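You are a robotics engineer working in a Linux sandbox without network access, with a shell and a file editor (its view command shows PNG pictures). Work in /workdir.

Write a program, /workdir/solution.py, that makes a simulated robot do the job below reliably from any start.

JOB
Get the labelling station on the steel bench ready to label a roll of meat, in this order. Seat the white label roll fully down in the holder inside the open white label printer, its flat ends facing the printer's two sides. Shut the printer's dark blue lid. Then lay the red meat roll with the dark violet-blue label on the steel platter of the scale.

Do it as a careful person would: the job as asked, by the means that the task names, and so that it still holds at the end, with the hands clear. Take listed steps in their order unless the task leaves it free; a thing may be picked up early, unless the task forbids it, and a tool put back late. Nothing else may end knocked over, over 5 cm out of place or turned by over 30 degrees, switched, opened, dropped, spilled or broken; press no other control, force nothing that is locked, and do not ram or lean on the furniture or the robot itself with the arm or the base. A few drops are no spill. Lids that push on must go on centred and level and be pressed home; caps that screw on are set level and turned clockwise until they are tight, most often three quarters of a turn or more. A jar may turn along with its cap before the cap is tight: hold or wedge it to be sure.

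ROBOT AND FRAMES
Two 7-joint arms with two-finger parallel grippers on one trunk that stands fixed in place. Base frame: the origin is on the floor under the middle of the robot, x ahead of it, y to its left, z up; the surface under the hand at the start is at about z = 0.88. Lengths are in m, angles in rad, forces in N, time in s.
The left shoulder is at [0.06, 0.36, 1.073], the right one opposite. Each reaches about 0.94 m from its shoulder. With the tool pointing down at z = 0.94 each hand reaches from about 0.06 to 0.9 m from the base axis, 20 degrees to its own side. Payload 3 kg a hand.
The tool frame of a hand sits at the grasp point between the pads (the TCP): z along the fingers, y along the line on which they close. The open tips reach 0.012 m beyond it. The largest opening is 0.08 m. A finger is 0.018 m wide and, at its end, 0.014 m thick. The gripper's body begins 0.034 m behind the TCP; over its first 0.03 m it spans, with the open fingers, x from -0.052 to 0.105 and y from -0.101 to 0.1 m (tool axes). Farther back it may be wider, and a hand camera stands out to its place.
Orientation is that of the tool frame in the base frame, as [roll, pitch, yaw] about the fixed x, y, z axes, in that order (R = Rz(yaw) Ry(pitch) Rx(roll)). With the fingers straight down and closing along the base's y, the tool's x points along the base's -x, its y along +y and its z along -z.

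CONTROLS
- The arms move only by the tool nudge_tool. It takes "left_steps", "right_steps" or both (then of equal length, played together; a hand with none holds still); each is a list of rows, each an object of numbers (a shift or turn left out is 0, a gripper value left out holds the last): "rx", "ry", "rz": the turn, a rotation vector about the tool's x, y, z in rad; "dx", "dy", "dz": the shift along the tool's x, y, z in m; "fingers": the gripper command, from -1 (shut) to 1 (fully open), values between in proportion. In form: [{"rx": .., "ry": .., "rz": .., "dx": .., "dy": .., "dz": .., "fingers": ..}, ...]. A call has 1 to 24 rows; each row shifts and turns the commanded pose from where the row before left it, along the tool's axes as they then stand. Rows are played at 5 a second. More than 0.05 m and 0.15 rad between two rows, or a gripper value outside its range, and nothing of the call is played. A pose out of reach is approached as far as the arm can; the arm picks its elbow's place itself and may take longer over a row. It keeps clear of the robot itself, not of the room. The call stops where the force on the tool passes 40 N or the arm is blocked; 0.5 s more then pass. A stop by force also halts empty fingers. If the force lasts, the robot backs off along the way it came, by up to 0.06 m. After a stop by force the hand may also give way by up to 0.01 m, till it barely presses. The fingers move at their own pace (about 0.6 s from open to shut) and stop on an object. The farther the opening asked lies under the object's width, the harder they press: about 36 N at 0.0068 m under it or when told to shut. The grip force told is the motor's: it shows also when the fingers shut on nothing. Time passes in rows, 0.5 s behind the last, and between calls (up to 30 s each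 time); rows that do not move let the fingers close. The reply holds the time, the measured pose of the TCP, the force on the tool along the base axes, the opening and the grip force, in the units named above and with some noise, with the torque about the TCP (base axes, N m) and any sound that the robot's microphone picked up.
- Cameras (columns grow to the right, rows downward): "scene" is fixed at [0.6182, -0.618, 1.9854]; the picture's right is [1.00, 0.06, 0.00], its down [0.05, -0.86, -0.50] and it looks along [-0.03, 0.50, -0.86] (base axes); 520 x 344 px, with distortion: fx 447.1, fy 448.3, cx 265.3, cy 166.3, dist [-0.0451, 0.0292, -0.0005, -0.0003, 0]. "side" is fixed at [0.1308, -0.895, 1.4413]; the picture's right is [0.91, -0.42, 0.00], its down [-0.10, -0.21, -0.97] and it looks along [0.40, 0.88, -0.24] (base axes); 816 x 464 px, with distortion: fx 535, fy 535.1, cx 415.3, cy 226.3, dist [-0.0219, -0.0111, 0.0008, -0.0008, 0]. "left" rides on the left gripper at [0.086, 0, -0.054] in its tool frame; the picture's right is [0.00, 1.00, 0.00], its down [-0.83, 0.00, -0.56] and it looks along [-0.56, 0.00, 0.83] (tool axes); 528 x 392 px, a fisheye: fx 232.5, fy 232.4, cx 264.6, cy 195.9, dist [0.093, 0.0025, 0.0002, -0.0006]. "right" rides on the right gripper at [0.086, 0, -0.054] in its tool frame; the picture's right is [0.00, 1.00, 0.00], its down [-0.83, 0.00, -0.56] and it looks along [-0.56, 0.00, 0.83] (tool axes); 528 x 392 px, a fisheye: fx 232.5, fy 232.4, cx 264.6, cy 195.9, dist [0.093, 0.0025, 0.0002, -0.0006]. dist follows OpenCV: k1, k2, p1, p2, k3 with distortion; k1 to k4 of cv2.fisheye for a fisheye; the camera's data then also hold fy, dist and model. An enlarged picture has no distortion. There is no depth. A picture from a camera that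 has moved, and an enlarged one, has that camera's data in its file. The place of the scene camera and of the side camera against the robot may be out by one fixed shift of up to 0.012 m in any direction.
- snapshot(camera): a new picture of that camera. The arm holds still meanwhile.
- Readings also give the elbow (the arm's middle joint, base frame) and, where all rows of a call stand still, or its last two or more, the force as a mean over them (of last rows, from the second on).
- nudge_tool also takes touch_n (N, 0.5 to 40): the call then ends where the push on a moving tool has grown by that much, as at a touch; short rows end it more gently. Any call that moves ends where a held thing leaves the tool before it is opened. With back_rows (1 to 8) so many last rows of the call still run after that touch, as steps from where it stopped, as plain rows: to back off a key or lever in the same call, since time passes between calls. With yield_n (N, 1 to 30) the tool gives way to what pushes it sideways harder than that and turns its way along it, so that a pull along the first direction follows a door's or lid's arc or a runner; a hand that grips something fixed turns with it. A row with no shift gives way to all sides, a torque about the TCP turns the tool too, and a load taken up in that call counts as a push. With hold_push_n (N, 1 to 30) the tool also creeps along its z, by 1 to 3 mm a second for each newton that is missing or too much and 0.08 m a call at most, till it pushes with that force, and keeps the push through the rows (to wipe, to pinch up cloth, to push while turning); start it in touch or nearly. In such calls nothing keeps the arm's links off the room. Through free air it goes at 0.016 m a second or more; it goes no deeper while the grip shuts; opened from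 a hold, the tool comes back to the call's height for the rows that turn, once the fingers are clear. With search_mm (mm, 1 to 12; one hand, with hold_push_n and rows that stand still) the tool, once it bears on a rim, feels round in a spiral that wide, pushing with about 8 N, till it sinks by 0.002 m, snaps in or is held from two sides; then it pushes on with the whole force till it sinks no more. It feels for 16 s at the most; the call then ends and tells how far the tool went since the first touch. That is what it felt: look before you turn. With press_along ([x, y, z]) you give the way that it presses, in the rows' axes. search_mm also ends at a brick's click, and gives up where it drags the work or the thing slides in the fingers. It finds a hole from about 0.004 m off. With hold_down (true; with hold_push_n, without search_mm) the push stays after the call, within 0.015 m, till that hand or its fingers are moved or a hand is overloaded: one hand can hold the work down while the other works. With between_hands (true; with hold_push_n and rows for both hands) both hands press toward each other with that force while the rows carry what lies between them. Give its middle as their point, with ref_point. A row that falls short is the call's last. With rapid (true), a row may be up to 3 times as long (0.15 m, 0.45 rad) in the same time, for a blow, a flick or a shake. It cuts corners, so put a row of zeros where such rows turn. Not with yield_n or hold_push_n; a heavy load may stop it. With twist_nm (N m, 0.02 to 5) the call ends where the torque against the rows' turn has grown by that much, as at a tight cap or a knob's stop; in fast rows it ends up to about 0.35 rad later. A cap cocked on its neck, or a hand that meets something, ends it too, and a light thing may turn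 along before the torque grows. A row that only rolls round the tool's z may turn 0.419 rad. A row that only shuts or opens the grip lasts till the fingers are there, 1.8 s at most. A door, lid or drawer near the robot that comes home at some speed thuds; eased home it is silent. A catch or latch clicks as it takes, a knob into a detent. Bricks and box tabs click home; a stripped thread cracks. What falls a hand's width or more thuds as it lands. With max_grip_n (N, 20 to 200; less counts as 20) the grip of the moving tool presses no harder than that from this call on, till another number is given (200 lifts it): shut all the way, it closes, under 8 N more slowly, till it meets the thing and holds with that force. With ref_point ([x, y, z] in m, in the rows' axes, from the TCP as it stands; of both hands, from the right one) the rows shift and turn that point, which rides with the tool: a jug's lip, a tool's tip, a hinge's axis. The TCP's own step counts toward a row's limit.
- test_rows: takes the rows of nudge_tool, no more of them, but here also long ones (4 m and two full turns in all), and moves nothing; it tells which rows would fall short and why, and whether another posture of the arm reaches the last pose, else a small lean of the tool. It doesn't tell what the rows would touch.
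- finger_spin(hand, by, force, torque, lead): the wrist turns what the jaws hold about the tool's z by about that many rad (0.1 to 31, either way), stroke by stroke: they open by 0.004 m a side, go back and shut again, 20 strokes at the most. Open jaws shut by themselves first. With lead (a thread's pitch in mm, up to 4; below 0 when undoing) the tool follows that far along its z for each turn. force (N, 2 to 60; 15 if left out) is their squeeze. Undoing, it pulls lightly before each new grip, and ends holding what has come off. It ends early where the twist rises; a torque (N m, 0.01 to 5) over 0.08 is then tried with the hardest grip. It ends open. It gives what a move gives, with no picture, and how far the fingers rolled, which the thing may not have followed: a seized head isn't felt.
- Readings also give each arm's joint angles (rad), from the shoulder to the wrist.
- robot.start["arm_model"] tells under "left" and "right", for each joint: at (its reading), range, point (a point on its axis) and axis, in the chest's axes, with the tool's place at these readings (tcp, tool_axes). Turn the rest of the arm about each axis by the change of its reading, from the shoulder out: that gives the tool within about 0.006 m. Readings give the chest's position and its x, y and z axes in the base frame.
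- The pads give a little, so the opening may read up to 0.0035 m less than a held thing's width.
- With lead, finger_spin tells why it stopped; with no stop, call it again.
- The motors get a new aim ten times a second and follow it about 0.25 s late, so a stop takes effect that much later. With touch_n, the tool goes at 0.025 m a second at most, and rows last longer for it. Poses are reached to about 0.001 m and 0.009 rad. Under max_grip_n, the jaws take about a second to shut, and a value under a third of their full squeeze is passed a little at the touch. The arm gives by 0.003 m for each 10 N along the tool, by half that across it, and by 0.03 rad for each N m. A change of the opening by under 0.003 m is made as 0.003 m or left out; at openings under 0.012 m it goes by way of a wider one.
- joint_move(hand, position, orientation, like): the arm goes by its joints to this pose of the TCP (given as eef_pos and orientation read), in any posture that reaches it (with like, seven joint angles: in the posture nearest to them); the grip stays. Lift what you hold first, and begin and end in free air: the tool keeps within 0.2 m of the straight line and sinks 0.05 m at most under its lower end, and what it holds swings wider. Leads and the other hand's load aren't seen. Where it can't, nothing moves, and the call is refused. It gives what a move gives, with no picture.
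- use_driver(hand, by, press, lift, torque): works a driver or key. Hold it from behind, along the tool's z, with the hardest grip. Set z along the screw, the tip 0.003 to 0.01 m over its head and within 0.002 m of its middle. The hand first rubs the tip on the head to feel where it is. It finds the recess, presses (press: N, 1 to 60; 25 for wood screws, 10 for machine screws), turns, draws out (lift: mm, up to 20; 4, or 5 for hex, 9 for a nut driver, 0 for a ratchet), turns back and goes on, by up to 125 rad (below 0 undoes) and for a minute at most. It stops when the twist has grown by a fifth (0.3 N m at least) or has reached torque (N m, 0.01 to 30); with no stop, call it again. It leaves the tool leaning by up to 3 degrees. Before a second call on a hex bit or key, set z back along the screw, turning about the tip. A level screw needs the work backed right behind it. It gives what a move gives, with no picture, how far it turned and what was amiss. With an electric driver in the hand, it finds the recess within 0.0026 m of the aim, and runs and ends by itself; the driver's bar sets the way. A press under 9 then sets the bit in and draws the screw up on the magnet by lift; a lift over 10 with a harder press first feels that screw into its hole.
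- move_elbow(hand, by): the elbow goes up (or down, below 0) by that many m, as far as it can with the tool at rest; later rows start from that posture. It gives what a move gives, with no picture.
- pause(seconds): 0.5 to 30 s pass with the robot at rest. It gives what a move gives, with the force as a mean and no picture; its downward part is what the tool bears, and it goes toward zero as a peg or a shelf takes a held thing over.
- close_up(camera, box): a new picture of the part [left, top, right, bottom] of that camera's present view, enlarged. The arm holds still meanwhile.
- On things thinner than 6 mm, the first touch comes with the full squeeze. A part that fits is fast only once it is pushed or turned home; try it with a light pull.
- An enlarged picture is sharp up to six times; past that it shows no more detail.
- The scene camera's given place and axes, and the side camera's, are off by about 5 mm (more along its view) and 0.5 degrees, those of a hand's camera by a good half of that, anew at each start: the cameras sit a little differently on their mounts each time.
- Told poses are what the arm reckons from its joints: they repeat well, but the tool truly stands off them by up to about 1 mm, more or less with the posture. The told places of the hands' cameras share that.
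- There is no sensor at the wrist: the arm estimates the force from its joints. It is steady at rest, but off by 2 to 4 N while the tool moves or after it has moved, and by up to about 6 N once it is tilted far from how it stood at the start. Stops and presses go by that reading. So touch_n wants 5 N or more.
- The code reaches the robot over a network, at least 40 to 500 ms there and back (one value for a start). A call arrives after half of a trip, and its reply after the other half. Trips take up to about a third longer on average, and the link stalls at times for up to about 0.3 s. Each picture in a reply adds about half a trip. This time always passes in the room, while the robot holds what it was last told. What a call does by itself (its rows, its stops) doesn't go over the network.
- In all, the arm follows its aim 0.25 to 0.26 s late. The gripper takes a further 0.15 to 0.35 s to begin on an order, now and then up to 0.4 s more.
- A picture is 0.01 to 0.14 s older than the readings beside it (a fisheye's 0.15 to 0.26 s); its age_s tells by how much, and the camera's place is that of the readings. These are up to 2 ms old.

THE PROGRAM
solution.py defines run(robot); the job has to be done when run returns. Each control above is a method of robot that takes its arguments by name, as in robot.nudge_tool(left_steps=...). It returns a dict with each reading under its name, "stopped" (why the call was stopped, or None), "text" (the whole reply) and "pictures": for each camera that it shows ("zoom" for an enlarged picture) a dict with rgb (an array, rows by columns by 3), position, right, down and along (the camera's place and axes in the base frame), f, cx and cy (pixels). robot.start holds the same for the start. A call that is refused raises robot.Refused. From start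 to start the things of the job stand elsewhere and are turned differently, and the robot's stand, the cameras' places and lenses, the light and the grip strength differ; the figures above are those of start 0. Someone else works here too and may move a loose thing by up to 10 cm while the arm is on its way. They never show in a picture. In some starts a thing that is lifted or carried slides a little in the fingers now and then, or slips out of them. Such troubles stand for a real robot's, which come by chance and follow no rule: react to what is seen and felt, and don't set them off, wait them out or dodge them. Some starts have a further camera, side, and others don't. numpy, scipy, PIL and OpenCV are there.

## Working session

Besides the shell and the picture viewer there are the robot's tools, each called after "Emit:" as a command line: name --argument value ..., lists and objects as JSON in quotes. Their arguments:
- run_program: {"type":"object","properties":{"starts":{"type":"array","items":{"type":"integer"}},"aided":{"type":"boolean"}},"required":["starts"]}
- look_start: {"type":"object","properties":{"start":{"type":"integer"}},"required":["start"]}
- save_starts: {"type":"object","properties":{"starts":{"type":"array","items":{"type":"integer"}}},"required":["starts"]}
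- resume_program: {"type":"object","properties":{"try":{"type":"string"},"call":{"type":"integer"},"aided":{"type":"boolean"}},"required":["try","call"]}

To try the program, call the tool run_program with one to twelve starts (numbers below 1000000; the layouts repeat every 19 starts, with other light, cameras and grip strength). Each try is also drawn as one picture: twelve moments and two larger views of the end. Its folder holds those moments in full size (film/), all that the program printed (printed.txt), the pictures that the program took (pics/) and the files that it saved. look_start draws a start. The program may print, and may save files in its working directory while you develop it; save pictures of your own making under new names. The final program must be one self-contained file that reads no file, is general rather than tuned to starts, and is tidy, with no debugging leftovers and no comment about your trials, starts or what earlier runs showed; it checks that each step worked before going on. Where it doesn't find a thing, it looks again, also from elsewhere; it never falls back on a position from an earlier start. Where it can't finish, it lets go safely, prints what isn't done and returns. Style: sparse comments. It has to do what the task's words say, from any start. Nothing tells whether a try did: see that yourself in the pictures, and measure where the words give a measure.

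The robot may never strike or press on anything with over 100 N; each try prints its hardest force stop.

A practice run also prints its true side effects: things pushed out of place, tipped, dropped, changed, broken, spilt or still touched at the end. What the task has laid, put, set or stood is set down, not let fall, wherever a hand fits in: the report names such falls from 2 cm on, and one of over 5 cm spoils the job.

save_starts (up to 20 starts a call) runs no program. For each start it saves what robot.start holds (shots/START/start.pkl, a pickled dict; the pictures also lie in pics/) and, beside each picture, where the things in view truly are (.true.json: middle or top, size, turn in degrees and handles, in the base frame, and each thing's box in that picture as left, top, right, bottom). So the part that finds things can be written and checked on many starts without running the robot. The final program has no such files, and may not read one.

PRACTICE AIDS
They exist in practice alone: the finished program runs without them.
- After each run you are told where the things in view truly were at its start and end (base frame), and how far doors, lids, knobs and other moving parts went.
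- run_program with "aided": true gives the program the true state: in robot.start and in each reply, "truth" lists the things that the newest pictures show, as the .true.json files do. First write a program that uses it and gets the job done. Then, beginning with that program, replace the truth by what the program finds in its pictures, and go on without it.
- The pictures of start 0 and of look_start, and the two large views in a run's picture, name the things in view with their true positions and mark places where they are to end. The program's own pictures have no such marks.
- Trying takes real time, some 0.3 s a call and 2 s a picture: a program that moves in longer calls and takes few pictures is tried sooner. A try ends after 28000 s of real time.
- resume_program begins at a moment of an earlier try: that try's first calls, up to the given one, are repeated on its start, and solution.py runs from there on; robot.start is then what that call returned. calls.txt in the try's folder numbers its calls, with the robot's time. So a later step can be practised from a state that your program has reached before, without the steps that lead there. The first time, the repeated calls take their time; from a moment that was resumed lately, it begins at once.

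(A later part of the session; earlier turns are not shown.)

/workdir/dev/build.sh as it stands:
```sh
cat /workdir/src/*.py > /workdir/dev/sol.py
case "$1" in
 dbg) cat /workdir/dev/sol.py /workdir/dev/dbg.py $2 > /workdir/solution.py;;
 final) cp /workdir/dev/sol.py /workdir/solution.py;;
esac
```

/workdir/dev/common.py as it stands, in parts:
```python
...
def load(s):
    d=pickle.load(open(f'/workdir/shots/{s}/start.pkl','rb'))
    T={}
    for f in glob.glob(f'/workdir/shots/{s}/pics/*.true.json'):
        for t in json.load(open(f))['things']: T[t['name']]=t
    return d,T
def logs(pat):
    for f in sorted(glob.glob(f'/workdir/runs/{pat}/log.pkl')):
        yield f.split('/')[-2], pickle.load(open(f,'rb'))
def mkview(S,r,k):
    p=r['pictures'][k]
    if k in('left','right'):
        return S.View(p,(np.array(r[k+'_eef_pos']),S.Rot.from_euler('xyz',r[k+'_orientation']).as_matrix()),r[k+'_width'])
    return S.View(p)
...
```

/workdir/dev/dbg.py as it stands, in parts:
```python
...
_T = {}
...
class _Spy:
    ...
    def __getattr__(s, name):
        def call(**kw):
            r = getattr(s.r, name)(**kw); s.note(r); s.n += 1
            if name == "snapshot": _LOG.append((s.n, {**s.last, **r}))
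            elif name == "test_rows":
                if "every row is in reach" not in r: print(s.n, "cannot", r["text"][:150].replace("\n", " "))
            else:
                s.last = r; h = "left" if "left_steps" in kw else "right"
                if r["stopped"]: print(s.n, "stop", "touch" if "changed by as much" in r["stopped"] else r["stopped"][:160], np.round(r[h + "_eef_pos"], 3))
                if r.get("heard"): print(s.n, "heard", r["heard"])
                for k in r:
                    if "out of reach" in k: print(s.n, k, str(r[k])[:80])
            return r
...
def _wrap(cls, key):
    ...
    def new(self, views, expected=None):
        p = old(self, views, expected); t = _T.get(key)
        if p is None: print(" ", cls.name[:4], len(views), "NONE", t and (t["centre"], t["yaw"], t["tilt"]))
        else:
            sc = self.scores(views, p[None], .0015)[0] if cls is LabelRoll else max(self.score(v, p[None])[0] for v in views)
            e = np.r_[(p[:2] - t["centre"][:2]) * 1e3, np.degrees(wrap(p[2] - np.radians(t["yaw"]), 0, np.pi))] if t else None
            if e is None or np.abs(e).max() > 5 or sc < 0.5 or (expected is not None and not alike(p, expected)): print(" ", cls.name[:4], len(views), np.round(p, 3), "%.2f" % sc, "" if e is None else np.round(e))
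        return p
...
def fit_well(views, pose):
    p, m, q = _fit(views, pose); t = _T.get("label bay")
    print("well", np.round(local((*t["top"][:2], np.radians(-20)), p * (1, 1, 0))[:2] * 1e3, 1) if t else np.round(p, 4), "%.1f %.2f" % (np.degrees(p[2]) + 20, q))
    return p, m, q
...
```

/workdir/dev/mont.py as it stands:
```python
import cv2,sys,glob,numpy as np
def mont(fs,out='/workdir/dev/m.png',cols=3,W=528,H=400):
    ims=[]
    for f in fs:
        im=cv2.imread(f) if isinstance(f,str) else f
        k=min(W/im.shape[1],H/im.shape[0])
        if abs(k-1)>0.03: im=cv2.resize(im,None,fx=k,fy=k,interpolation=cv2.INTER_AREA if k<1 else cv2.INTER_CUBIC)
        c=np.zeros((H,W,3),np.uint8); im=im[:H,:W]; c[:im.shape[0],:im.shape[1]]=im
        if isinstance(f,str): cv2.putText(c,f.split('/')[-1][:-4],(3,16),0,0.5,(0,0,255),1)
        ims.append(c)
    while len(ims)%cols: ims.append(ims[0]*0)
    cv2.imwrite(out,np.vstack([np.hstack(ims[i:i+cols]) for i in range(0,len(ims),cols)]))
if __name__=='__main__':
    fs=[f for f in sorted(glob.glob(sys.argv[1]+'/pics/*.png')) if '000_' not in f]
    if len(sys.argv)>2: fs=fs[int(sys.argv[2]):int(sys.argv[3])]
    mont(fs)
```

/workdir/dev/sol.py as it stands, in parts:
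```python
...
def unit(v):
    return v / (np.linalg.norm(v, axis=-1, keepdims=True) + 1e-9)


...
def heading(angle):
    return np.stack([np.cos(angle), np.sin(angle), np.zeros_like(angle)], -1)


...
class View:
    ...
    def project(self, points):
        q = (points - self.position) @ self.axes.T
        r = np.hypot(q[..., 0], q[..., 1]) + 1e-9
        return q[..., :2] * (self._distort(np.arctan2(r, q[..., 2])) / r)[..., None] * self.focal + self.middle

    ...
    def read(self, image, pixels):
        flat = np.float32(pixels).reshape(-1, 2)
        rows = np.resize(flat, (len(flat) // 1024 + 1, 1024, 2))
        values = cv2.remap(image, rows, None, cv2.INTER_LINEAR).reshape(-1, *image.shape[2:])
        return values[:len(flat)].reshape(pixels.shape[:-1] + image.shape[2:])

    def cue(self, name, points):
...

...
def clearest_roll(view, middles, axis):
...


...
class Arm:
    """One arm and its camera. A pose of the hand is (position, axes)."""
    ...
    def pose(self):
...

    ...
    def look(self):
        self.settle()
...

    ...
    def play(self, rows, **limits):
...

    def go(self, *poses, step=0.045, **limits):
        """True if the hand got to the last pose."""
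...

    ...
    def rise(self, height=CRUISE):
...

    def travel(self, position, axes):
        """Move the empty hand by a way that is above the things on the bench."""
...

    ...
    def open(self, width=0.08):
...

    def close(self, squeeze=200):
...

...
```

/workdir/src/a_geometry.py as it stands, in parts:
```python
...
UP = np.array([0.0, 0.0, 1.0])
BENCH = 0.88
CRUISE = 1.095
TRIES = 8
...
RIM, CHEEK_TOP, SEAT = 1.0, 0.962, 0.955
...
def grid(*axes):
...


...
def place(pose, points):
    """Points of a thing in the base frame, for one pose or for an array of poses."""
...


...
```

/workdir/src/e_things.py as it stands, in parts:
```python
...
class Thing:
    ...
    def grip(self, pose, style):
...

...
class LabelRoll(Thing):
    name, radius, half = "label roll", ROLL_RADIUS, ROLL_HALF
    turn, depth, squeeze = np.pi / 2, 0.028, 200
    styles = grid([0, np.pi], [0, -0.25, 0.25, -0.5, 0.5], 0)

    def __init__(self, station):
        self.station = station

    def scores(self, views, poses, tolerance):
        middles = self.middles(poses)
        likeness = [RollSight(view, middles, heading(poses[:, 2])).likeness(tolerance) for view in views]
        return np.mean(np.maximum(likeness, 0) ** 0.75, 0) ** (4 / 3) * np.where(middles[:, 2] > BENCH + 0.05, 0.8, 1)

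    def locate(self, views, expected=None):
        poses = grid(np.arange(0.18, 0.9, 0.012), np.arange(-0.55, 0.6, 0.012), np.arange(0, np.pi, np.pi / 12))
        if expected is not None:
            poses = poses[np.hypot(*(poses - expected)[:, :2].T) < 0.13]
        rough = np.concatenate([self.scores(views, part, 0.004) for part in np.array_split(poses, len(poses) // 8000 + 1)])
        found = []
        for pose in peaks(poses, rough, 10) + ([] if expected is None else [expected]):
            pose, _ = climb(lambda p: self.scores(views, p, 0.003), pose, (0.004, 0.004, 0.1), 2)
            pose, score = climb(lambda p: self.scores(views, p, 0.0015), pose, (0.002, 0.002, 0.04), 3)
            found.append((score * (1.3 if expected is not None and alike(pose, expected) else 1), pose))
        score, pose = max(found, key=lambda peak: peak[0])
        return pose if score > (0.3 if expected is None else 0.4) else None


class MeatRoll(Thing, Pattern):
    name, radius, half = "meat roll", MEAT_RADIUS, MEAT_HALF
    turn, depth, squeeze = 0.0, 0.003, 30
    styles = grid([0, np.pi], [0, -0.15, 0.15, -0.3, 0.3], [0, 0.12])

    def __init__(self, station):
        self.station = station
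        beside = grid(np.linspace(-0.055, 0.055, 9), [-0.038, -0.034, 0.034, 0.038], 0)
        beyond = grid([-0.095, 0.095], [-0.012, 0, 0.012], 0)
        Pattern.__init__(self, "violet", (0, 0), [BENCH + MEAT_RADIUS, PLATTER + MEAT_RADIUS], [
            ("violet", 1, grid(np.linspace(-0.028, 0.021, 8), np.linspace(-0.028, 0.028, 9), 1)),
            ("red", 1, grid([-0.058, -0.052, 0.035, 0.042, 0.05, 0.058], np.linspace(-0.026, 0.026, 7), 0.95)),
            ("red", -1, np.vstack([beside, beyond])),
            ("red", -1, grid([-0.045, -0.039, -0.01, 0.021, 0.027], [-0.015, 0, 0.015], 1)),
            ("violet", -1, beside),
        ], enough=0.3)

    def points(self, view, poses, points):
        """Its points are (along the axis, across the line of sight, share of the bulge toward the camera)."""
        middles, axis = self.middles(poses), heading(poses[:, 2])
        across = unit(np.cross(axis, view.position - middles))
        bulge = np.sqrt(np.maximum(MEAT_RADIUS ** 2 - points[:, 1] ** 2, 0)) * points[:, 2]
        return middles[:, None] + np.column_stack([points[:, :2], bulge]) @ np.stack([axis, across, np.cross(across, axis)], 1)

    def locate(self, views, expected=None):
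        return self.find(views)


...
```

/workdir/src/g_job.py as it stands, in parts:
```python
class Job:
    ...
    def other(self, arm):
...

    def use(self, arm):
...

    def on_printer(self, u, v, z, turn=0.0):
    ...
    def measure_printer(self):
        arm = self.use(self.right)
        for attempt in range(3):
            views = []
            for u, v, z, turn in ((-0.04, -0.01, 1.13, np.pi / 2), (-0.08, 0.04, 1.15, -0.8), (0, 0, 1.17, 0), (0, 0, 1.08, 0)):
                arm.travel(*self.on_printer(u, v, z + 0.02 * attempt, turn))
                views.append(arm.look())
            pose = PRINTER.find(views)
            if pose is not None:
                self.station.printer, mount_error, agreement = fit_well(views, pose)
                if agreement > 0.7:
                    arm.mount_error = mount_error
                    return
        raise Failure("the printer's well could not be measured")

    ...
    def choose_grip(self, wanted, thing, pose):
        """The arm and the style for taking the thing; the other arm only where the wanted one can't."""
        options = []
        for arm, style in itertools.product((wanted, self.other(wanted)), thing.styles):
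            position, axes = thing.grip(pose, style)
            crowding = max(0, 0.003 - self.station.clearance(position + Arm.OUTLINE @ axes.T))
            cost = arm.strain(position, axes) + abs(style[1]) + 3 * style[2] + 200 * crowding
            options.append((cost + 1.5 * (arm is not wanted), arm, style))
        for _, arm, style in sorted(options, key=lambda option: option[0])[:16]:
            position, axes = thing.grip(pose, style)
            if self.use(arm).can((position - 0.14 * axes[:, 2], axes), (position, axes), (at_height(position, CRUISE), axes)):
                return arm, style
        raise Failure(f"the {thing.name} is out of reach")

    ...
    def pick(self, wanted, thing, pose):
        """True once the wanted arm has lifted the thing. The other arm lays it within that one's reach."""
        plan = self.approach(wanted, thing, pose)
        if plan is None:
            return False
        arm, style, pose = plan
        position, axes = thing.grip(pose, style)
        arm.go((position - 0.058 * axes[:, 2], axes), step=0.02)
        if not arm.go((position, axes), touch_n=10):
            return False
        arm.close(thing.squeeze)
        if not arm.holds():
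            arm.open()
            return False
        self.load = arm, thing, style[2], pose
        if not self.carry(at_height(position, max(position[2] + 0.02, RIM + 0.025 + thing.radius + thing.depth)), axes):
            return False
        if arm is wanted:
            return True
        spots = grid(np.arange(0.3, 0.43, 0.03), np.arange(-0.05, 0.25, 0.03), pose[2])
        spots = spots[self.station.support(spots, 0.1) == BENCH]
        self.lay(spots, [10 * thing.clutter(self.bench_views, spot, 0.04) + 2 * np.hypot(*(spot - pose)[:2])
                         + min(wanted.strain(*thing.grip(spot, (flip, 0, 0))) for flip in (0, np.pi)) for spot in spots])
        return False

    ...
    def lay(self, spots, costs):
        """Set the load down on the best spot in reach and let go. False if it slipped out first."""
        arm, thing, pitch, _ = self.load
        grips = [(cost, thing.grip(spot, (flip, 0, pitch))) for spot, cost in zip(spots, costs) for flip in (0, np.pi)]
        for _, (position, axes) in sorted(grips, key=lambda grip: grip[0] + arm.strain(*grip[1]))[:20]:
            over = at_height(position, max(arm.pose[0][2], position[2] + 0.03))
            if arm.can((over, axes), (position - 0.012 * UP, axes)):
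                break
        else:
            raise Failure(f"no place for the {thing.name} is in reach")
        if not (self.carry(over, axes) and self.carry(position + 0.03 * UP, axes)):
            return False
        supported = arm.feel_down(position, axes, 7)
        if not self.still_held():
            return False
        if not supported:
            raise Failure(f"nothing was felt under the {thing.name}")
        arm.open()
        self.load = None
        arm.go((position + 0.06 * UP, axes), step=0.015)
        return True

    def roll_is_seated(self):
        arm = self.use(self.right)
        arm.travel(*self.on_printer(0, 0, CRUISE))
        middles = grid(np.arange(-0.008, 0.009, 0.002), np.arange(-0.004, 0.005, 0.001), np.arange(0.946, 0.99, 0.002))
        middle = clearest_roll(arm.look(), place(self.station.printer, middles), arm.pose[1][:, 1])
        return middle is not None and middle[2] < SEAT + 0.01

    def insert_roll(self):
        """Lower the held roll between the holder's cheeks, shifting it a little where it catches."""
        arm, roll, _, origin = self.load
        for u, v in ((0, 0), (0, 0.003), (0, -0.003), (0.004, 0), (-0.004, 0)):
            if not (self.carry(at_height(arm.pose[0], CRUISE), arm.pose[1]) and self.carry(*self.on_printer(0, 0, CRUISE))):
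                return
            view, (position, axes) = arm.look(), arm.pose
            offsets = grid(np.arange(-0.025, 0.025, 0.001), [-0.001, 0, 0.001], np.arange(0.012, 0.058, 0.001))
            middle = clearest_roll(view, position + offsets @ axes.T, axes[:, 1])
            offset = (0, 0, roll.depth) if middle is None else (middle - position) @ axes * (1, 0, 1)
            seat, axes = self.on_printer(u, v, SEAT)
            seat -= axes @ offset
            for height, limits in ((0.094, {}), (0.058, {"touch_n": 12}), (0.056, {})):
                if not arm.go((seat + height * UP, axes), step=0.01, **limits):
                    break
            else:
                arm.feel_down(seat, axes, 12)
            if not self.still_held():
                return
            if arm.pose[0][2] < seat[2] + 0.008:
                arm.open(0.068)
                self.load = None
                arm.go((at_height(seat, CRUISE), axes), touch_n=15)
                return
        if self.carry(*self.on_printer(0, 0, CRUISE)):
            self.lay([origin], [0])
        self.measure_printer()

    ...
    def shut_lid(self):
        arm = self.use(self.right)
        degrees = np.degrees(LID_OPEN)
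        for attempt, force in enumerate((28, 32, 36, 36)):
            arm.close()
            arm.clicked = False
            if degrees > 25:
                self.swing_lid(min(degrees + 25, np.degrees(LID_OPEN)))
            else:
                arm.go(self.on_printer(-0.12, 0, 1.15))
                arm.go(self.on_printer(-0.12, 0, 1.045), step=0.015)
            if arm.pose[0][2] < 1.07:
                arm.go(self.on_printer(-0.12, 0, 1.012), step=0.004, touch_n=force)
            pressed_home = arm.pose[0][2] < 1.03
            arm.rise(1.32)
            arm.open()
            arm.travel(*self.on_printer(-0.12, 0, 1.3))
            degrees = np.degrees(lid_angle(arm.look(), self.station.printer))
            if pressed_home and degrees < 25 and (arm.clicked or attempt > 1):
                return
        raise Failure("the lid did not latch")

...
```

```bash
cd /workdir && python3 - <<'EOF'
s=open('src/a_geometry.py').read()
s=s.replace('CRUISE = 1.095','CRUISE = 1.105')
open('src/a_geometry.py','w').write(s)
s=open('src/e_things.py').read()
s=s.replace('turn, depth, squeeze = np.pi / 2, 0.028, 200','turn, depth, squeeze, carry_height = np.pi / 2, 0.028, 200, CRUISE')
s=s.replace('turn, depth, squeeze = 0.0, 0.003, 30','turn, depth, squeeze, carry_height = 0.0, 0.003, 30, 1.06')
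open('src/e_things.py','w').write(s)
s=open('src/g_job.py').read()
s=s.replace('max(position[2] + 0.02, RIM + 0.025 + thing.radius + thing.depth)','max(position[2] + 0.03, thing.carry_height)')
s=s.replace('enumerate((28, 32, 36, 36))','enumerate((22, 27, 30, 30))').replace('self.on_printer(-0.12, 0, 1.012), step=0.004','self.on_printer(-0.12, 0, 1.012), step=0.002')
s=s.replace('''            options.append((cost + 1.5 * (arm is not wanted), arm, style))
''','''            if crowding < 0.02:
                options.append((cost + 1.5 * (arm is not wanted), arm, style))
''')
s=s.replace('''        grips = [(cost, thing.grip(spot, (flip, 0, pitch))) for spot, cost in zip(spots, costs) for flip in (0, np.pi)]
''','''        grips = [(cost + 0.3 * abs(tilt), thing.grip(spot, (flip, tilt, pitch)))
                 for spot, cost in zip(spots, costs) for flip, tilt in grid([0, np.pi], [0, -0.2, 0.2])]
''')
s=s.replace('arm.go((position + 0.06 * UP, axes), step=0.015)','arm.go((position - 0.06 * axes[:, 2], axes), step=0.015)')
a=s.index('    def roll_is_seated'); b=s.index('    def insert_roll')
s=s[:a]+'''    def roll_is_seated(self):
        arm = self.use(self.right)
        arm.open()
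        middles = grid(np.arange(-0.008, 0.009, 0.002), np.arange(-0.004, 0.005, 0.001), np.arange(0.946, 0.99, 0.002))
        for u, z in ((0, CRUISE), (0.02, 1.16)):
            arm.travel(*self.on_printer(u, 0, z))
            middle = clearest_roll(arm.look(), place(self.station.printer, middles), arm.pose[1][:, 1])
            if middle is not None and middle[2] < SEAT + 0.01:
                return True
        return False

'''+s[b:]
s=s.replace('''        arm = self.use(self.right)
        arm.open()
        middles''','''        arm = self.use(self.right)
        arm.rise()
        arm.open()
        middles''')
open('src/g_job.py','w').write(s)
s=open('dev/dbg.py').read()
s=s.replace('if e is None or np.abs(e).max() > 5 or','if (e is not None and np.abs(e).max() > 7) or').replace('print("well",','(q > 0.95) or print("well",')
s=s.replace('if r["stopped"]: print','if r["stopped"] and not ("changed by as much" in r["stopped"] and _QUIET): print').replace('if r.get("heard"):','if r.get("heard") and not (_QUIET and r["heard"] == "click"):').replace('_T = {}','_T = {}\n_QUIET = False')
open('dev/dbg.py','w').write(s)
EOF
cat > dev/fault.py <<'EOF'
_QUIET = True
_ROLLX = [0.401,0.299,0.301,0.439,0.424,0.434,0.359,0.42,0.399,0.316,0.518,0.379,0.395,0.291,0.337,0.434,0.276,0.35,0.44]
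_ROLLY = [-0.099,-0.142,-0.014,0.074,0,0.072,-0.037,0.047,0.253,0.002,0.031,0.001,0.054,0.043,0.11,0.003,0.122,-0.058,0.066]
_F = {}
_carry = Job.carry
def _drop(self, position, axes):
    arm, thing = self.load[:2]; k = thing.name[:4]
    if np.linalg.norm(position - arm.pose[0]) > 0.08:
        _F["n" + k] = _F.get("n" + k, 0) + 1
        if k in _F and _F[k][0] == _F["n" + k]:
            rows = arm.rows([(position, axes)], 0.025, 0.14); i = int(_F[k][1] * len(rows))
            rows = rows[:i + 1] + [{}] * (i + 1 - len(rows)); rows[max(0, i - 1)] = {**rows[max(0, i - 1)], "fingers": 1}
            arm.play(rows + [{}, {}]); arm.close(); print("FAULT drop", k, np.round(arm.pose[0], 3))
            self.robot.pause(seconds=1.5); self.robot.snapshot(camera="scene"); t = _T["label roll" if k == "labe" else "one-pound ground sirloin roll"]; print("  ->", t["centre"], t["yaw"], t["tilt"])
    return _carry(self, position, axes)
Job.carry = _drop
_search = Job.search
def _s(self, arm, thing, attempt):
    p = _search(self, arm, thing, attempt)
    if attempt == 0 and "move" in _F: p = p + _F["move"]; print("FAULT move")
    return p
Job.search = _s
_mp = Job.measure_printer
def _m(self):
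    _mp(self)
    if "well" in _F: self.station.printer = place(self.station.printer, (*_F.pop("well"), self.station.printer[2])); print("FAULT well")
Job.measure_printer = _m
_strain = Arm.strain
_cg2 = Job.choose_grip
def _c(self, wanted, thing, pose):
    if _F.get("relay" + thing.name[:4]):
        arm, style = _cg2(self, self.other(wanted), thing, pose); _F["relay" + thing.name[:4]] = 0; print("FAULT relay"); return arm, style
    return _cg2(self, wanted, thing, pose)
Job.choose_grip = _c
_run2 = run
def run(robot):
    c = [t for t in robot.start["truth"] if t["name"] == "label roll"][0]["centre"]
    _F.update(_PLAN.get(int(np.argmin(np.hypot(np.array(_ROLLX) - c[0], np.array(_ROLLY) - c[1]))), {}))
    _run2(robot)
EOF
cat > dev/plan.py <<'EOF'
_PLAN = {1: dict(labe=(1, 1.0), meat=(1, 1.0)), 2: dict(labe=(2, 0.45), meat=(2, 0.3)), 4: dict(labe=(2, 0.8), move=(0.05, -0.06, 0.4)),
         6: dict(labe=(2, 1.0), relaymeat=1), 10: dict(well=(0.0, 0.005), meat=(2, 0.55)), 7: dict(relaylabe=1, well=(0.009, 0))}
EOF
sh dev/build.sh dbg "dev/fault.py dev/plan.py"; python3 -c "import solution"
```

```text
(no output)
```

Emit:
run_program --starts '[39,40,42,44,48,45]' --aided true

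```text
start 39: the program ran to its end; ended at 363 s after 237 calls; force stops 0; side effects: top navy roll was dropped, not set down; one-pound ground sirloin roll was let fall 13 cm into its place; picture: runs/011_start39/film.png
truly, at the start (base frame, m): label roll middle [0.299, -0.142, 0.923], turned 165.0 degrees; label bay top [0.567, -0.178, 0.911], turned -110.0 degrees; printer lid middle [0.695, -0.225, 1.131], turned to 105.0 degrees (shut 0.0, open 105.0); one-pound ground sirloin roll middle [0.389, 0.263, 0.911], turned -176.0 degrees; scale platter top [0.816, 0.171, 0.98], turned -90.0 degrees; lid release middle [0.429, -0.209, 0.997], turned to -0.0 degrees (shut 0.0, open 14.0)
truly, at the end (base frame, m): label roll middle [0.566, -0.178, 0.956], turned 70.0 degrees; printer lid middle [0.544, -0.17, 1.007], turned to 0.1 degrees (shut 0.0, open 105.0); one-pound ground sirloin roll middle [0.389, 0.175, 0.911], turned -176.0 degrees; scale platter top [0.816, 0.171, 0.98], turned -90.0 degrees; bottle cap middle [0.65, -0.62, 1.054], turned -90.0 degrees; print key middle [0.567, 0.031, 0.931], slid to -0.0 (shut 0.0, open 0.002); sale key middle [0.567, 0.086, 0.931], slid to -0.0 (shut 0.0, open 0.002); lid release middle [0.429, -0.209, 0.997], turned to -0.0 degrees (shut 0.0, open 14.0); tare key middle [0.567, 0.141, 0.931], slid to -0.0 (shut 0.0, open 0.002); steak key middle [0.567, 0.196, 0.931], slid to -0.0 (shut 0.0, open 0.002)
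truly, parts that move: printer lid turns from 0 (shut) to 105 (open) degrees: 105 at the start, 0.1 to 105 on the way, 0.1 at the end; lid release turns from 0 (shut) to 14 (open) degrees: -0 at the start, -0 to 5.2 on the way, -0 at the end; beef key slides from 0 (shut) to 2 (open) mm: -0 at the start, -0 to -0 on the way, -0 at the end; chuck key slides from 0 (shut) to 2 (open) mm: -0 at the start, -0 to -0 on the way, -0 at the end; steak key slides from 0 (shut) to 2 (open) mm: -0 at the start, -0 to -0 on the way, -0 at the end; tare key slides from 0 (shut) to 2 (open) mm: -0 at the start, -0 to -0 on the way, -0 at the end; print key slides from 0 (shut) to 2 (open) mm: -0 at the start, -0 to -0 on the way, -0 at the end; sale key slides from 0 (shut) to 2 (open) mm: -0 at the start, -0 to -0 on the way, -0 at the end
  labe 1 [ 0.311 -0.144  2.848] 0.38 [12. -2. -2.]
  labe 3 [ 0.299 -0.142  2.89 ] 0.35 [0. 0. 1.]
59 heard thud
FAULT drop labe [ 0.299 -0.141  1.105]
  -> [0.298, -0.143, 0.924] 165.0 0
the label roll slipped out of the fingers
141 heard thud
FAULT drop meat [0.393 0.265 1.06 ]
  -> [0.389, 0.175, 0.911] -176.0 154
the meat roll slipped out of the fingers
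  meat 3 NONE ([0.389, 0.175, 0.911], -176.0, 154)
  meat 3 [0.383 0.131 3.222] 0.30 [ -6. -44.   1.]
  meat 1 NONE ([0.389, 0.175, 0.911], -176.0, 154)
  meat 3 NONE ([0.389, 0.175, 0.911], -176.0, 154)
  meat 3 NONE ([0.389, 0.175, 0.911], -176.0, 154)
  meat 3 [0.383 0.131 3.222] 0.30 [ -6. -44.   1.]
  meat 1 NONE ([0.389, 0.175, 0.911], -176.0, 154)
  meat 3 NONE ([0.389, 0.175, 0.911], -176.0, 154)
  meat 3 NONE ([0.389, 0.175, 0.911], -176.0, 154)
  meat 3 NONE ([0.389, 0.175, 0.911], -176.0, 154)
the meat roll was not found; not done: lay the meat roll on the scale

start 40: the program ran to its end; ended at 249 s after 178 calls; force stops 0; side effects: top navy roll was dropped, not set down; one-pound ground sirloin roll was let fall 14 cm into its place; picture: runs/011_start40/film.png
truly, at the start (base frame, m): label roll middle [0.301, -0.014, 0.923], turned 126.0 degrees; label bay top [0.567, -0.128, 0.911], turned -110.0 degrees; printer lid middle [0.695, -0.175, 1.131], turned to 105.0 degrees (shut 0.0, open 105.0); one-pound ground sirloin roll middle [0.301, 0.136, 0.911], turned 88.0 degrees; scale platter top [0.816, 0.221, 0.98], turned -90.0 degrees; lid release middle [0.429, -0.159, 0.997], turned to -0.0 degrees (shut 0.0, open 14.0)
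truly, at the end (base frame, m): label roll middle [0.566, -0.127, 0.956], turned -109.0 degrees; printer lid middle [0.544, -0.12, 1.007], turned to 0.1 degrees (shut 0.0, open 105.0); one-pound ground sirloin roll middle [0.501, 0.16, 0.911], turned 87.0 degrees; scale platter top [0.816, 0.221, 0.98], turned -90.0 degrees; bottle cap middle [0.65, -0.57, 1.054], turned -90.0 degrees; lid release middle [0.429, -0.159, 0.997], turned to -0.0 degrees (shut 0.0, open 14.0); print key middle [0.567, 0.081, 0.931], slid to -0.0 (shut 0.0, open 0.002); sale key middle [0.567, 0.136, 0.931], slid to -0.0 (shut 0.0, open 0.002); tare key middle [0.567, 0.191, 0.931], slid to -0.0 (shut 0.0, open 0.002); label printer middle [0.563, -0.131, 0.94], turned -110.0 degrees
truly, parts that move: printer lid turns from 0 (shut) to 105 (open) degrees: 105 at the start, 0.1 to 105 on the way, 0.1 at the end; lid release turns from 0 (shut) to 14 (open) degrees: -0 at the start, -0 to 5.2 on the way, -0 at the end; chuck key slides from 0 (shut) to 2 (open) mm: -0 at the start, -0 to -0 on the way, -0 at the end; steak key slides from 0 (shut) to 2 (open) mm: -0 at the start, -0 to -0 on the way, -0 at the end; beef key slides from 0 (shut) to 2 (open) mm: -0 at the start, -0 to -0 on the way, -0 at the end; tare key slides from 0 (shut) to 2 (open) mm: -0 at the start, -0 to -0 on the way, -0 at the end; sale key slides from 0 (shut) to 2 (open) mm: -0 at the start, -0 to -0 on the way, -0 at the end; print key slides from 0 (shut) to 2 (open) mm: -0 at the start, -0 to -0 on the way, -0 at the end
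  labe 1 [ 0.301 -0.013  2.214] 0.38 [-0.  1.  1.]
FAULT drop labe [ 0.433 -0.07   1.105]
  -> [0.462, 0.281, 0.924] -27.0 145
the label roll slipped out of the fingers
  labe 3 [0.463 0.285 2.688] 0.47 [1. 4. 1.]
135 heard thud
FAULT drop meat [0.468 0.163 1.059]
  -> [0.501, 0.16, 0.911] 87.0 77
the meat roll slipped out of the fingers
  meat 1 [0.517 0.157 1.571] 0.42 [16. -3.  3.]
  meat 1 [0.517 0.157 1.571] 0.42 [16. -3.  3.]
  meat 3 NONE ([0.501, 0.16, 0.911], 87.0, 77)
  meat 3 NONE ([0.501, 0.16, 0.911], 87.0, 77)
  meat 3 NONE ([0.501, 0.16, 0.911], 87.0, 77)
the meat roll was not found; not done: lay the meat roll on the scale

start 42: the program ran to its end; ended at 264 s after 158 calls; force stops 0; side effects: none; picture: runs/011_start42/film.png
truly, at the start (base frame, m): label roll middle [0.424, 0.0, 0.923], turned 155.0 degrees; label bay top [0.567, -0.228, 0.911], turned -110.0 degrees; printer lid middle [0.695, -0.275, 1.131], turned to 105.0 degrees (shut 0.0, open 105.0); one-pound ground sirloin roll middle [0.388, 0.382, 0.911], turned -36.0 degrees; scale platter top [0.816, 0.121, 0.98], turned -90.0 degrees; lid spring pin middle [0.461, -0.238, 1.001], slid to 0.007 (shut -0.001, open 0.007); lid release middle [0.429, -0.259, 0.997], turned to -0.0 degrees (shut 0.0, open 14.0)
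truly, at the end (base frame, m): label roll middle [0.565, -0.228, 0.956], turned 70.0 degrees; printer lid middle [0.544, -0.22, 1.007], turned to 0.1 degrees (shut 0.0, open 105.0); one-pound ground sirloin roll middle [0.809, 0.124, 1.011], turned -91.0 degrees; scale platter top [0.816, 0.121, 0.98], turned -90.0 degrees; steak key middle [0.567, 0.146, 0.931], slid to -0.0 (shut 0.0, open 0.002); chuck key middle [0.567, 0.201, 0.931], slid to -0.0 (shut 0.0, open 0.002); tare key middle [0.567, 0.091, 0.931], slid to -0.0 (shut 0.0, open 0.002); beef key middle [0.567, 0.256, 0.931], slid to -0.0 (shut 0.0, open 0.002); sale key middle [0.567, 0.036, 0.931], slid to -0.0 (shut 0.0, open 0.002); label scale middle [0.75, 0.119, 0.93], turned -90.0 degrees; print key middle [0.567, -0.019, 0.931], slid to -0.0 (shut 0.0, open 0.002); scanner key middle [0.6, 0.377, 0.911], slid to -0.0 (shut 0.0, open 0.002); date scanner middle [0.62, 0.38, 0.896], turned -82.0 degrees; bottle cap middle [0.65, -0.67, 1.054], turned -90.0 degrees; thermometer key middle [0.598, 0.482, 0.913], slid to -0.0 (shut 0.0, open 0.002); lid release middle [0.429, -0.259, 0.997], turned to -0.0 degrees (shut 0.0, open 14.0)
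truly, parts that move: printer lid turns from 0 (shut) to 105 (open) degrees: 105 at the start, 0 to 105 on the way, 0.1 at the end; lid spring pin slides from -1 (shut) to 7 (open) mm: 7 at the start, 0.1 to 7 on the way, 0.3 at the end; lid release turns from 0 (shut) to 14 (open) degrees: -0 at the start, -0 to 5.2 on the way, -0 at the end; beef key slides from 0 (shut) to 2 (open) mm: -0 at the start, -0 to -0 on the way, -0 at the end; chuck key slides from 0 (shut) to 2 (open) mm: -0 at the start, -0 to -0 on the way, -0 at the end; steak key slides from 0 (shut) to 2 (open) mm: -0 at the start, -0 to -0 on the way, -0 at the end; print key slides from 0 (shut) to 2 (open) mm: -0 at the start, -0 to -0 on the way, -0 at the end; sale key slides from 0 (shut) to 2 (open) mm: -0 at the start, -0 to -0 on the way, -0 at the end
FAULT move
grip right [3.14 0.25 0.  ]
  labe 1 [4.230e-01 2.000e-03 2.698e+00] 1.09 [-1.  2. -0.]
FAULT drop labe [ 0.54  -0.186  1.105]
  -> [0.526, -0.159, 1.043] 87.0 1
the label roll slipped out of the fingers
  labe 3 [ 0.527 -0.157  1.551] 0.42 [1. 2. 2.]
  labe 1 [ 0.522 -0.157  1.511] 0.38 [-4.  2. -0.]
FAULT move
  meat 1 [0.388 0.379 5.66 ] 0.89 [ 0. -3.  0.]
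all done

start 44: the program ran to its end; ended at 269 s after 142 calls; force stops 0; side effects: none; picture: runs/011_start44/film.png
truly, at the start (base frame, m): label roll middle [0.359, -0.037, 0.923], turned 59.0 degrees; label bay top [0.517, -0.228, 0.911], turned -110.0 degrees; printer lid middle [0.645, -0.275, 1.131], turned to 105.0 degrees (shut 0.0, open 105.0); one-pound ground sirloin roll middle [0.357, 0.22, 0.911], turned 24.0 degrees; scale platter top [0.768, 0.107, 0.98], turned -95.0 degrees; tare key middle [0.517, 0.096, 0.931], slid to -0.0 (shut 0.0, open 0.002); sale key middle [0.512, 0.041, 0.931], slid to -0.0 (shut 0.0, open 0.002); steak key middle [0.521, 0.151, 0.931], slid to -0.0 (shut 0.0, open 0.002)
truly, at the end (base frame, m): label roll middle [0.521, -0.23, 0.955], turned -109.0 degrees; label bay top [0.517, -0.228, 0.911], turned -110.0 degrees; printer lid middle [0.494, -0.22, 1.007], turned to 0.1 degrees (shut 0.0, open 105.0); one-pound ground sirloin roll middle [0.75, 0.107, 1.011], turned 83.0 degrees; scale platter top [0.768, 0.107, 0.98], turned -95.0 degrees; label scale middle [0.702, 0.11, 0.93], turned -95.0 degrees; steak key middle [0.521, 0.151, 0.931], slid to -0.0 (shut 0.0, open 0.002); tare key middle [0.517, 0.096, 0.931], slid to -0.0 (shut 0.0, open 0.002); chuck key middle [0.525, 0.206, 0.931], slid to -0.0 (shut 0.0, open 0.002); sale key middle [0.512, 0.041, 0.931], slid to -0.0 (shut 0.0, open 0.002); beef key middle [0.529, 0.261, 0.931], slid to -0.0 (shut 0.0, open 0.002); print key middle [0.508, -0.013, 0.931], slid to -0.0 (shut 0.0, open 0.002); bottle cap middle [0.6, -0.67, 1.054], turned -90.0 degrees; scanner key middle [0.55, 0.377, 0.911], slid to -0.0 (shut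 0.0, open 0.002); date scanner middle [0.57, 0.38, 0.896], turned -82.0 degrees; sanitizer bottle middle [0.6, -0.67, 0.964], turned -90.0 degrees
truly, parts that move: printer lid turns from 0 (shut) to 105 (open) degrees: 105 at the start, 0.1 to 105 on the way, 0.1 at the end; tare key slides from 0 (shut) to 2 (open) mm: -0 at the start, -0 to -0 on the way, -0 at the end; sale key slides from 0 (shut) to 2 (open) mm: -0 at the start, -0 to -0 on the way, -0 at the end; steak key slides from 0 (shut) to 2 (open) mm: -0 at the start, -0 to -0 on the way, -0 at the end; beef key slides from 0 (shut) to 2 (open) mm: -0 at the start, -0 to -0 on the way, -0 at the end; chuck key slides from 0 (shut) to 2 (open) mm: -0 at the start, -0 to -0 on the way, -0 at the end; scanner key slides from 0 (shut) to 2 (open) mm: -0 at the start, -0 to -0 on the way, -0 at the end; lid spring pin slides from -1 (shut) to 7 (open) mm: 7 at the start, 0.3 to 7 on the way, 0.3 at the end
grip right [ 0.   -0.25  0.  ]
44 heard thud
FAULT drop labe [ 0.516 -0.228  1.106]
  -> [0.521, -0.23, 0.955] -109.0 6
the label roll slipped out of the fingers
FAULT relay
  meat 1 [0.352 0.1   6.719] 0.73 [-8. -1.  1.]
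  meat 1 [0.76 0.1  1.47] 0.70 [10. -7.  1.]
  meat 1 [0.76 0.1  1.47] 0.71 [10. -7.  1.]
all done

start 48: the program ran to its end; ended at 275 s after 164 calls; force stops 0; side effects: top navy roll on the floor; top navy roll was dropped, not set down; picture: runs/011_start48/film.png
truly, at the start (base frame, m): label roll middle [0.518, 0.031, 0.923], turned -3.0 degrees; label bay top [0.617, -0.178, 0.911], turned -110.0 degrees; printer lid middle [0.745, -0.225, 1.131], turned to 105.0 degrees (shut 0.0, open 105.0); one-pound ground sirloin roll middle [0.492, 0.252, 0.911], turned -70.0 degrees; scale platter top [0.866, 0.171, 0.98], turned -90.0 degrees; lid release middle [0.479, -0.209, 0.997], turned to -0.0 degrees (shut 0.0, open 14.0); lid spring pin middle [0.511, -0.188, 1.001], slid to 0.007 (shut -0.001, open 0.007)
truly, at the end (base frame, m): label roll middle [0.613, -0.174, 0.955], turned -110.0 degrees; printer lid middle [0.594, -0.17, 1.007], turned to 0.1 degrees (shut 0.0, open 105.0); one-pound ground sirloin roll middle [-0.082, 0.509, 0.031], turned -160.0 degrees; scale platter top [0.866, 0.171, 0.98], turned -90.0 degrees; lid spring pin middle [0.511, -0.188, 0.994], slid to 0.0003 (shut -0.001, open 0.007); lid release middle [0.479, -0.209, 0.997], turned to -0.0 degrees (shut 0.0, open 14.0); print key middle [0.617, 0.031, 0.931], slid to -0.0 (shut 0.0, open 0.002); bottle cap middle [0.7, -0.62, 1.054], turned -90.0 degrees; sale key middle [0.617, 0.086, 0.931], slid to -0.0 (shut 0.0, open 0.002); tare key middle [0.617, 0.141, 0.931], slid to -0.0 (shut 0.0, open 0.002); steak key middle [0.617, 0.196, 0.931], slid to -0.0 (shut 0.0, open 0.002)
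truly, parts that move: printer lid turns from 0 (shut) to 105 (open) degrees: 105 at the start, 0 to 105 on the way, 0.1 at the end; lid release turns from 0 (shut) to 14 (open) degrees: -0 at the start, -0 to 5.2 on the way, -0 at the end; lid spring pin slides from -1 (shut) to 7 (open) mm: 7 at the start, 0.1 to 7 on the way, 0.3 at the end; beef key slides from 0 (shut) to 2 (open) mm: -0 at the start, -0 to -0 on the way, -0 at the end; chuck key slides from 0 (shut) to 2 (open) mm: -0 at the start, -0 to -0 on the way, -0 at the end; print key slides from 0 (shut) to 2 (open) mm: -0 at the start, -0 to -0 on the way, -0 at the end; sale key slides from 0 (shut) to 2 (open) mm: -0 at the start, -0 to -0 on the way, -0 at the end; tare key slides from 0 (shut) to 2 (open) mm: -0 at the start, -0 to -0 on the way, -0 at the end
FAULT well
grip right [ 0.   -0.25  0.  ]
121 heard click, click, click
122 heard thud
FAULT drop meat [0.684 0.217 1.06 ]
  -> [-0.082, 0.509, 0.031] -160.0 77
the meat roll slipped out of the fingers
  meat 1 NONE ([-0.082, 0.509, 0.031], -160.0, 77)
  meat 1 NONE ([-0.082, 0.509, 0.031], -160.0, 77)
  meat 3 NONE ([-0.082, 0.509, 0.031], -160.0, 77)
  meat 3 NONE ([-0.082, 0.509, 0.031], -160.0, 77)
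  meat 3 NONE ([-0.082, 0.509, 0.031], -160.0, 77)
the meat roll was not found; not done: lay the meat roll on the scale

start 45: the program ran to its end; ended at 253 s after 146 calls; force stops 0; side effects: none; picture: runs/011_start45/film.png
truly, at the start (base frame, m): label roll middle [0.42, 0.047, 0.923], turned 135.0 degrees; label bay top [0.517, -0.178, 0.911], turned -110.0 degrees; printer lid middle [0.645, -0.225, 1.131], turned to 105.0 degrees (shut 0.0, open 105.0); one-pound ground sirloin roll middle [0.35, 0.234, 0.911], turned 21.0 degrees; scale platter top [0.766, 0.171, 0.98], turned -90.0 degrees; lid spring pin middle [0.411, -0.188, 1.001], slid to 0.007 (shut -0.001, open 0.007); lid release middle [0.379, -0.209, 0.997], turned to -0.0 degrees (shut 0.0, open 14.0); steak key middle [0.517, 0.196, 0.931], slid to -0.0 (shut 0.0, open 0.002); chuck key middle [0.517, 0.251, 0.931], slid to -0.0 (shut 0.0, open 0.002)
truly, at the end (base frame, m): label roll middle [0.518, -0.179, 0.956], turned 70.0 degrees; label bay top [0.517, -0.179, 0.911], turned -110.0 degrees; printer lid middle [0.494, -0.17, 1.007], turned to 0.1 degrees (shut 0.0, open 105.0); one-pound ground sirloin roll middle [0.767, 0.166, 1.011], turned -92.0 degrees; scale platter top [0.766, 0.171, 0.98], turned -90.0 degrees; label scale middle [0.7, 0.169, 0.93], turned -90.0 degrees; steak key middle [0.517, 0.196, 0.931], slid to -0.0 (shut 0.0, open 0.002); tare key middle [0.517, 0.141, 0.931], slid to -0.0 (shut 0.0, open 0.002); chuck key middle [0.517, 0.251, 0.931], slid to -0.0 (shut 0.0, open 0.002); sale key middle [0.517, 0.086, 0.931], slid to -0.0 (shut 0.0, open 0.002); beef key middle [0.517, 0.306, 0.931], slid to -0.0 (shut 0.0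, open 0.002); print key middle [0.517, 0.031, 0.931], slid to -0.0 (shut 0.0, open 0.002); bottle cap middle [0.6, -0.62, 1.054], turned -90.0 degrees; scanner key middle [0.55, 0.427, 0.911], slid to -0.0 (shut 0.0, open 0.002); date scanner middle [0.57, 0.43, 0.896], turned -82.0 degrees; sanitizer bottle middle [0.6, -0.62, 0.964], turned -90.0 degrees
truly, parts that move: printer lid turns from 0 (shut) to 105 (open) degrees: 105 at the start, 0.1 to 105 on the way, 0.1 at the end; lid spring pin slides from -1 (shut) to 7 (open) mm: 7 at the start, 0.3 to 7 on the way, 0.3 at the end; lid release turns from 0 (shut) to 14 (open) degrees: -0 at the start, -0 to 4.3 on the way, -0 at the end; steak key slides from 0 (shut) to 2 (open) mm: -0 at the start, -0 to -0 on the way, -0 at the end; chuck key slides from 0 (shut) to 2 (open) mm: -0 at the start, -0 to -0 on the way, -0 at the end; beef key slides from 0 (shut) to 2 (open) mm: -0 at the start, -0 to -0 on the way, -0 at the end; tare key slides from 0 (shut) to 2 (open) mm: -0 at the start, -0 to -0 on the way, -0 at the end; sale key slides from 0 (shut) to 2 (open) mm: -0 at the start, -0 to -0 on the way, -0 at the end
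FAULT well
FAULT relay
all done
```

```bash
cd /workdir && cat > dev/t11.py <<'EOF'
import sys; sys.path.insert(0,'/workdir/dev')
from common import *; from sol import *; import sol as S
from mont import mont
ims=[]
def crop(r,k,c,h=70):
    v=mkview(S,r,k); q=np.int32(v.project(np.array(c))); im=cv2.copyMakeBorder(v.rgb[...,::-1],h,h,h,h,0)
    q=np.clip(q,0,[527,391]); return im[q[1]:q[1]+2*h,q[0]:q[0]+2*h]
for n,log in logs('011_start[34][90]'):
    L=[(t,r) for t,r in log if t!='start' and 'left' in r['pictures'] and t>140]
    c=[t for t in log[-1][1]['truth'] if 'sirl' in t['name']][0]['centre']
    for t,r in (L[:4]+L[6:8] if '39' in n else L[:6]): ims.append(crop(r,'left',c,80))
for n,log in logs('011_start39'):
    for t,r in [(t,r) for t,r in log if t!='start' and 'right' in r['pictures']][5:11]: ims.append(crop(r,'right',[0.299,-0.142,0.923],90))
mont(ims,cols=6,W=260,H=260)
EOF
python3 dev/t11.py
```

```text
(no output)
```

View /workdir/dev/m.png

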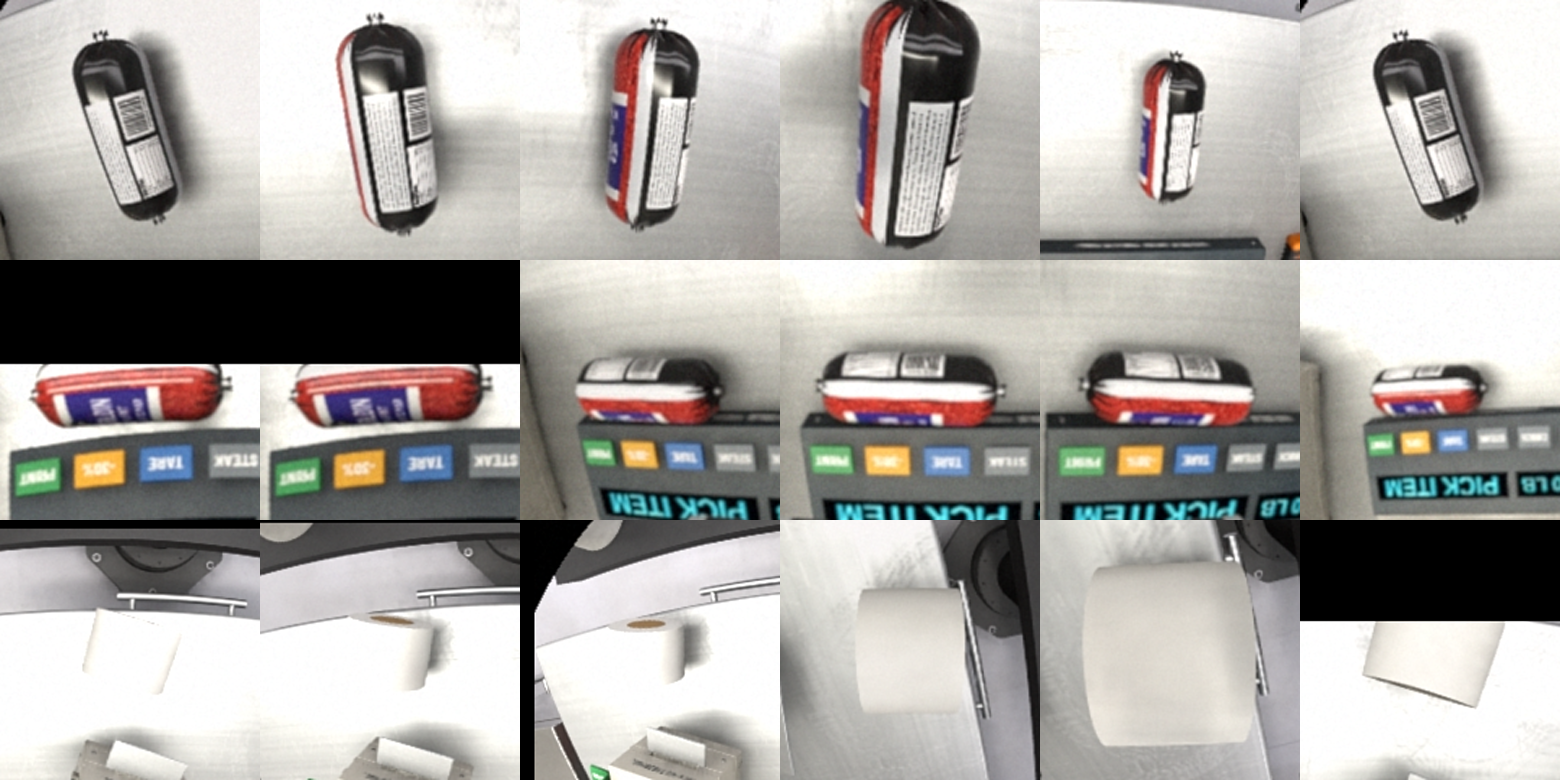

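```bash
cd /workdir && cat > dev/t12.py <<'EOF'
import sys; sys.path.insert(0,'/workdir/dev')
from common import *; from sol import *; import sol as S
from mont import mont
def unwrap(views,t,spin,dx=(0,0,0)):
    a=heading(np.array(np.radians(t['yaw']))); b=np.cross(UP,a); c=np.array(t['centre'])+dx
    s,ph=np.meshgrid(np.linspace(-0.09,0.09,181),np.radians(np.arange(-180,180)),indexing='ij')
    n=np.cos(ph+spin)[...,None]*UP+np.sin(ph+spin)[...,None]*b
    r=np.sqrt(np.maximum(0.031**2-(np.maximum(np.abs(s)-0.05,0)*31/27)**2,1e-6))
    P=c+s[...,None]*a+r[...,None]*n; best=np.full(s.shape,0.15); out=np.zeros((*s.shape,3),np.uint8)
    for v in views:
        f=np.sum(unit(v.position-P)*n,-1)*(v.cue('seen',P)>0.9); im=v.read(v.rgb,v.project(P)); k=f>best; out[k]=im[k]; best[k]=f[k]
    out=cv2.resize(out[...,::-1],None,fx=2,fy=2,interpolation=cv2.INTER_CUBIC)
    for d in range(-180,180,30): cv2.putText(out,str(d),((d+180)*2-8,12),0,0.35,(0,255,0),1); out[14:22,(d+180)*2]=(0,255,0)
    for m in range(-80,90,20): cv2.putText(out,str(m),(0,(m+90)*2+4),0,0.35,(0,255,0),1)
    return out
ims=[]
for n,log in logs('011_start39'):
    L=[(t,r) for t,r in log if t!='start' and 'left' in r['pictures']]
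    tr=lambda r:[t for t in r['truth'] if 'sirl' in t['name']][0]
    ims.append(unwrap([mkview(S,r,'left') for t,r in L if 100<t<140][1:],tr(log[0][1]),0))
    ims.append(unwrap([mkview(S,r,'left') for t,r in L if t>140],tr(log[-1][1]),np.radians(154)))
for n,log in logs('011_start40'):
    L=[(t,r) for t,r in log if t!='start' and 'left' in r['pictures']]
    for sg in (1,-1): ims.append(unwrap([mkview(S,r,'left') for t,r in L if t>140],tr(log[-1][1]),sg*np.radians(77)))
mont(ims,cols=2,W=720,H=362)
EOF
python3 dev/t12.py
```

```text
(no output)
```

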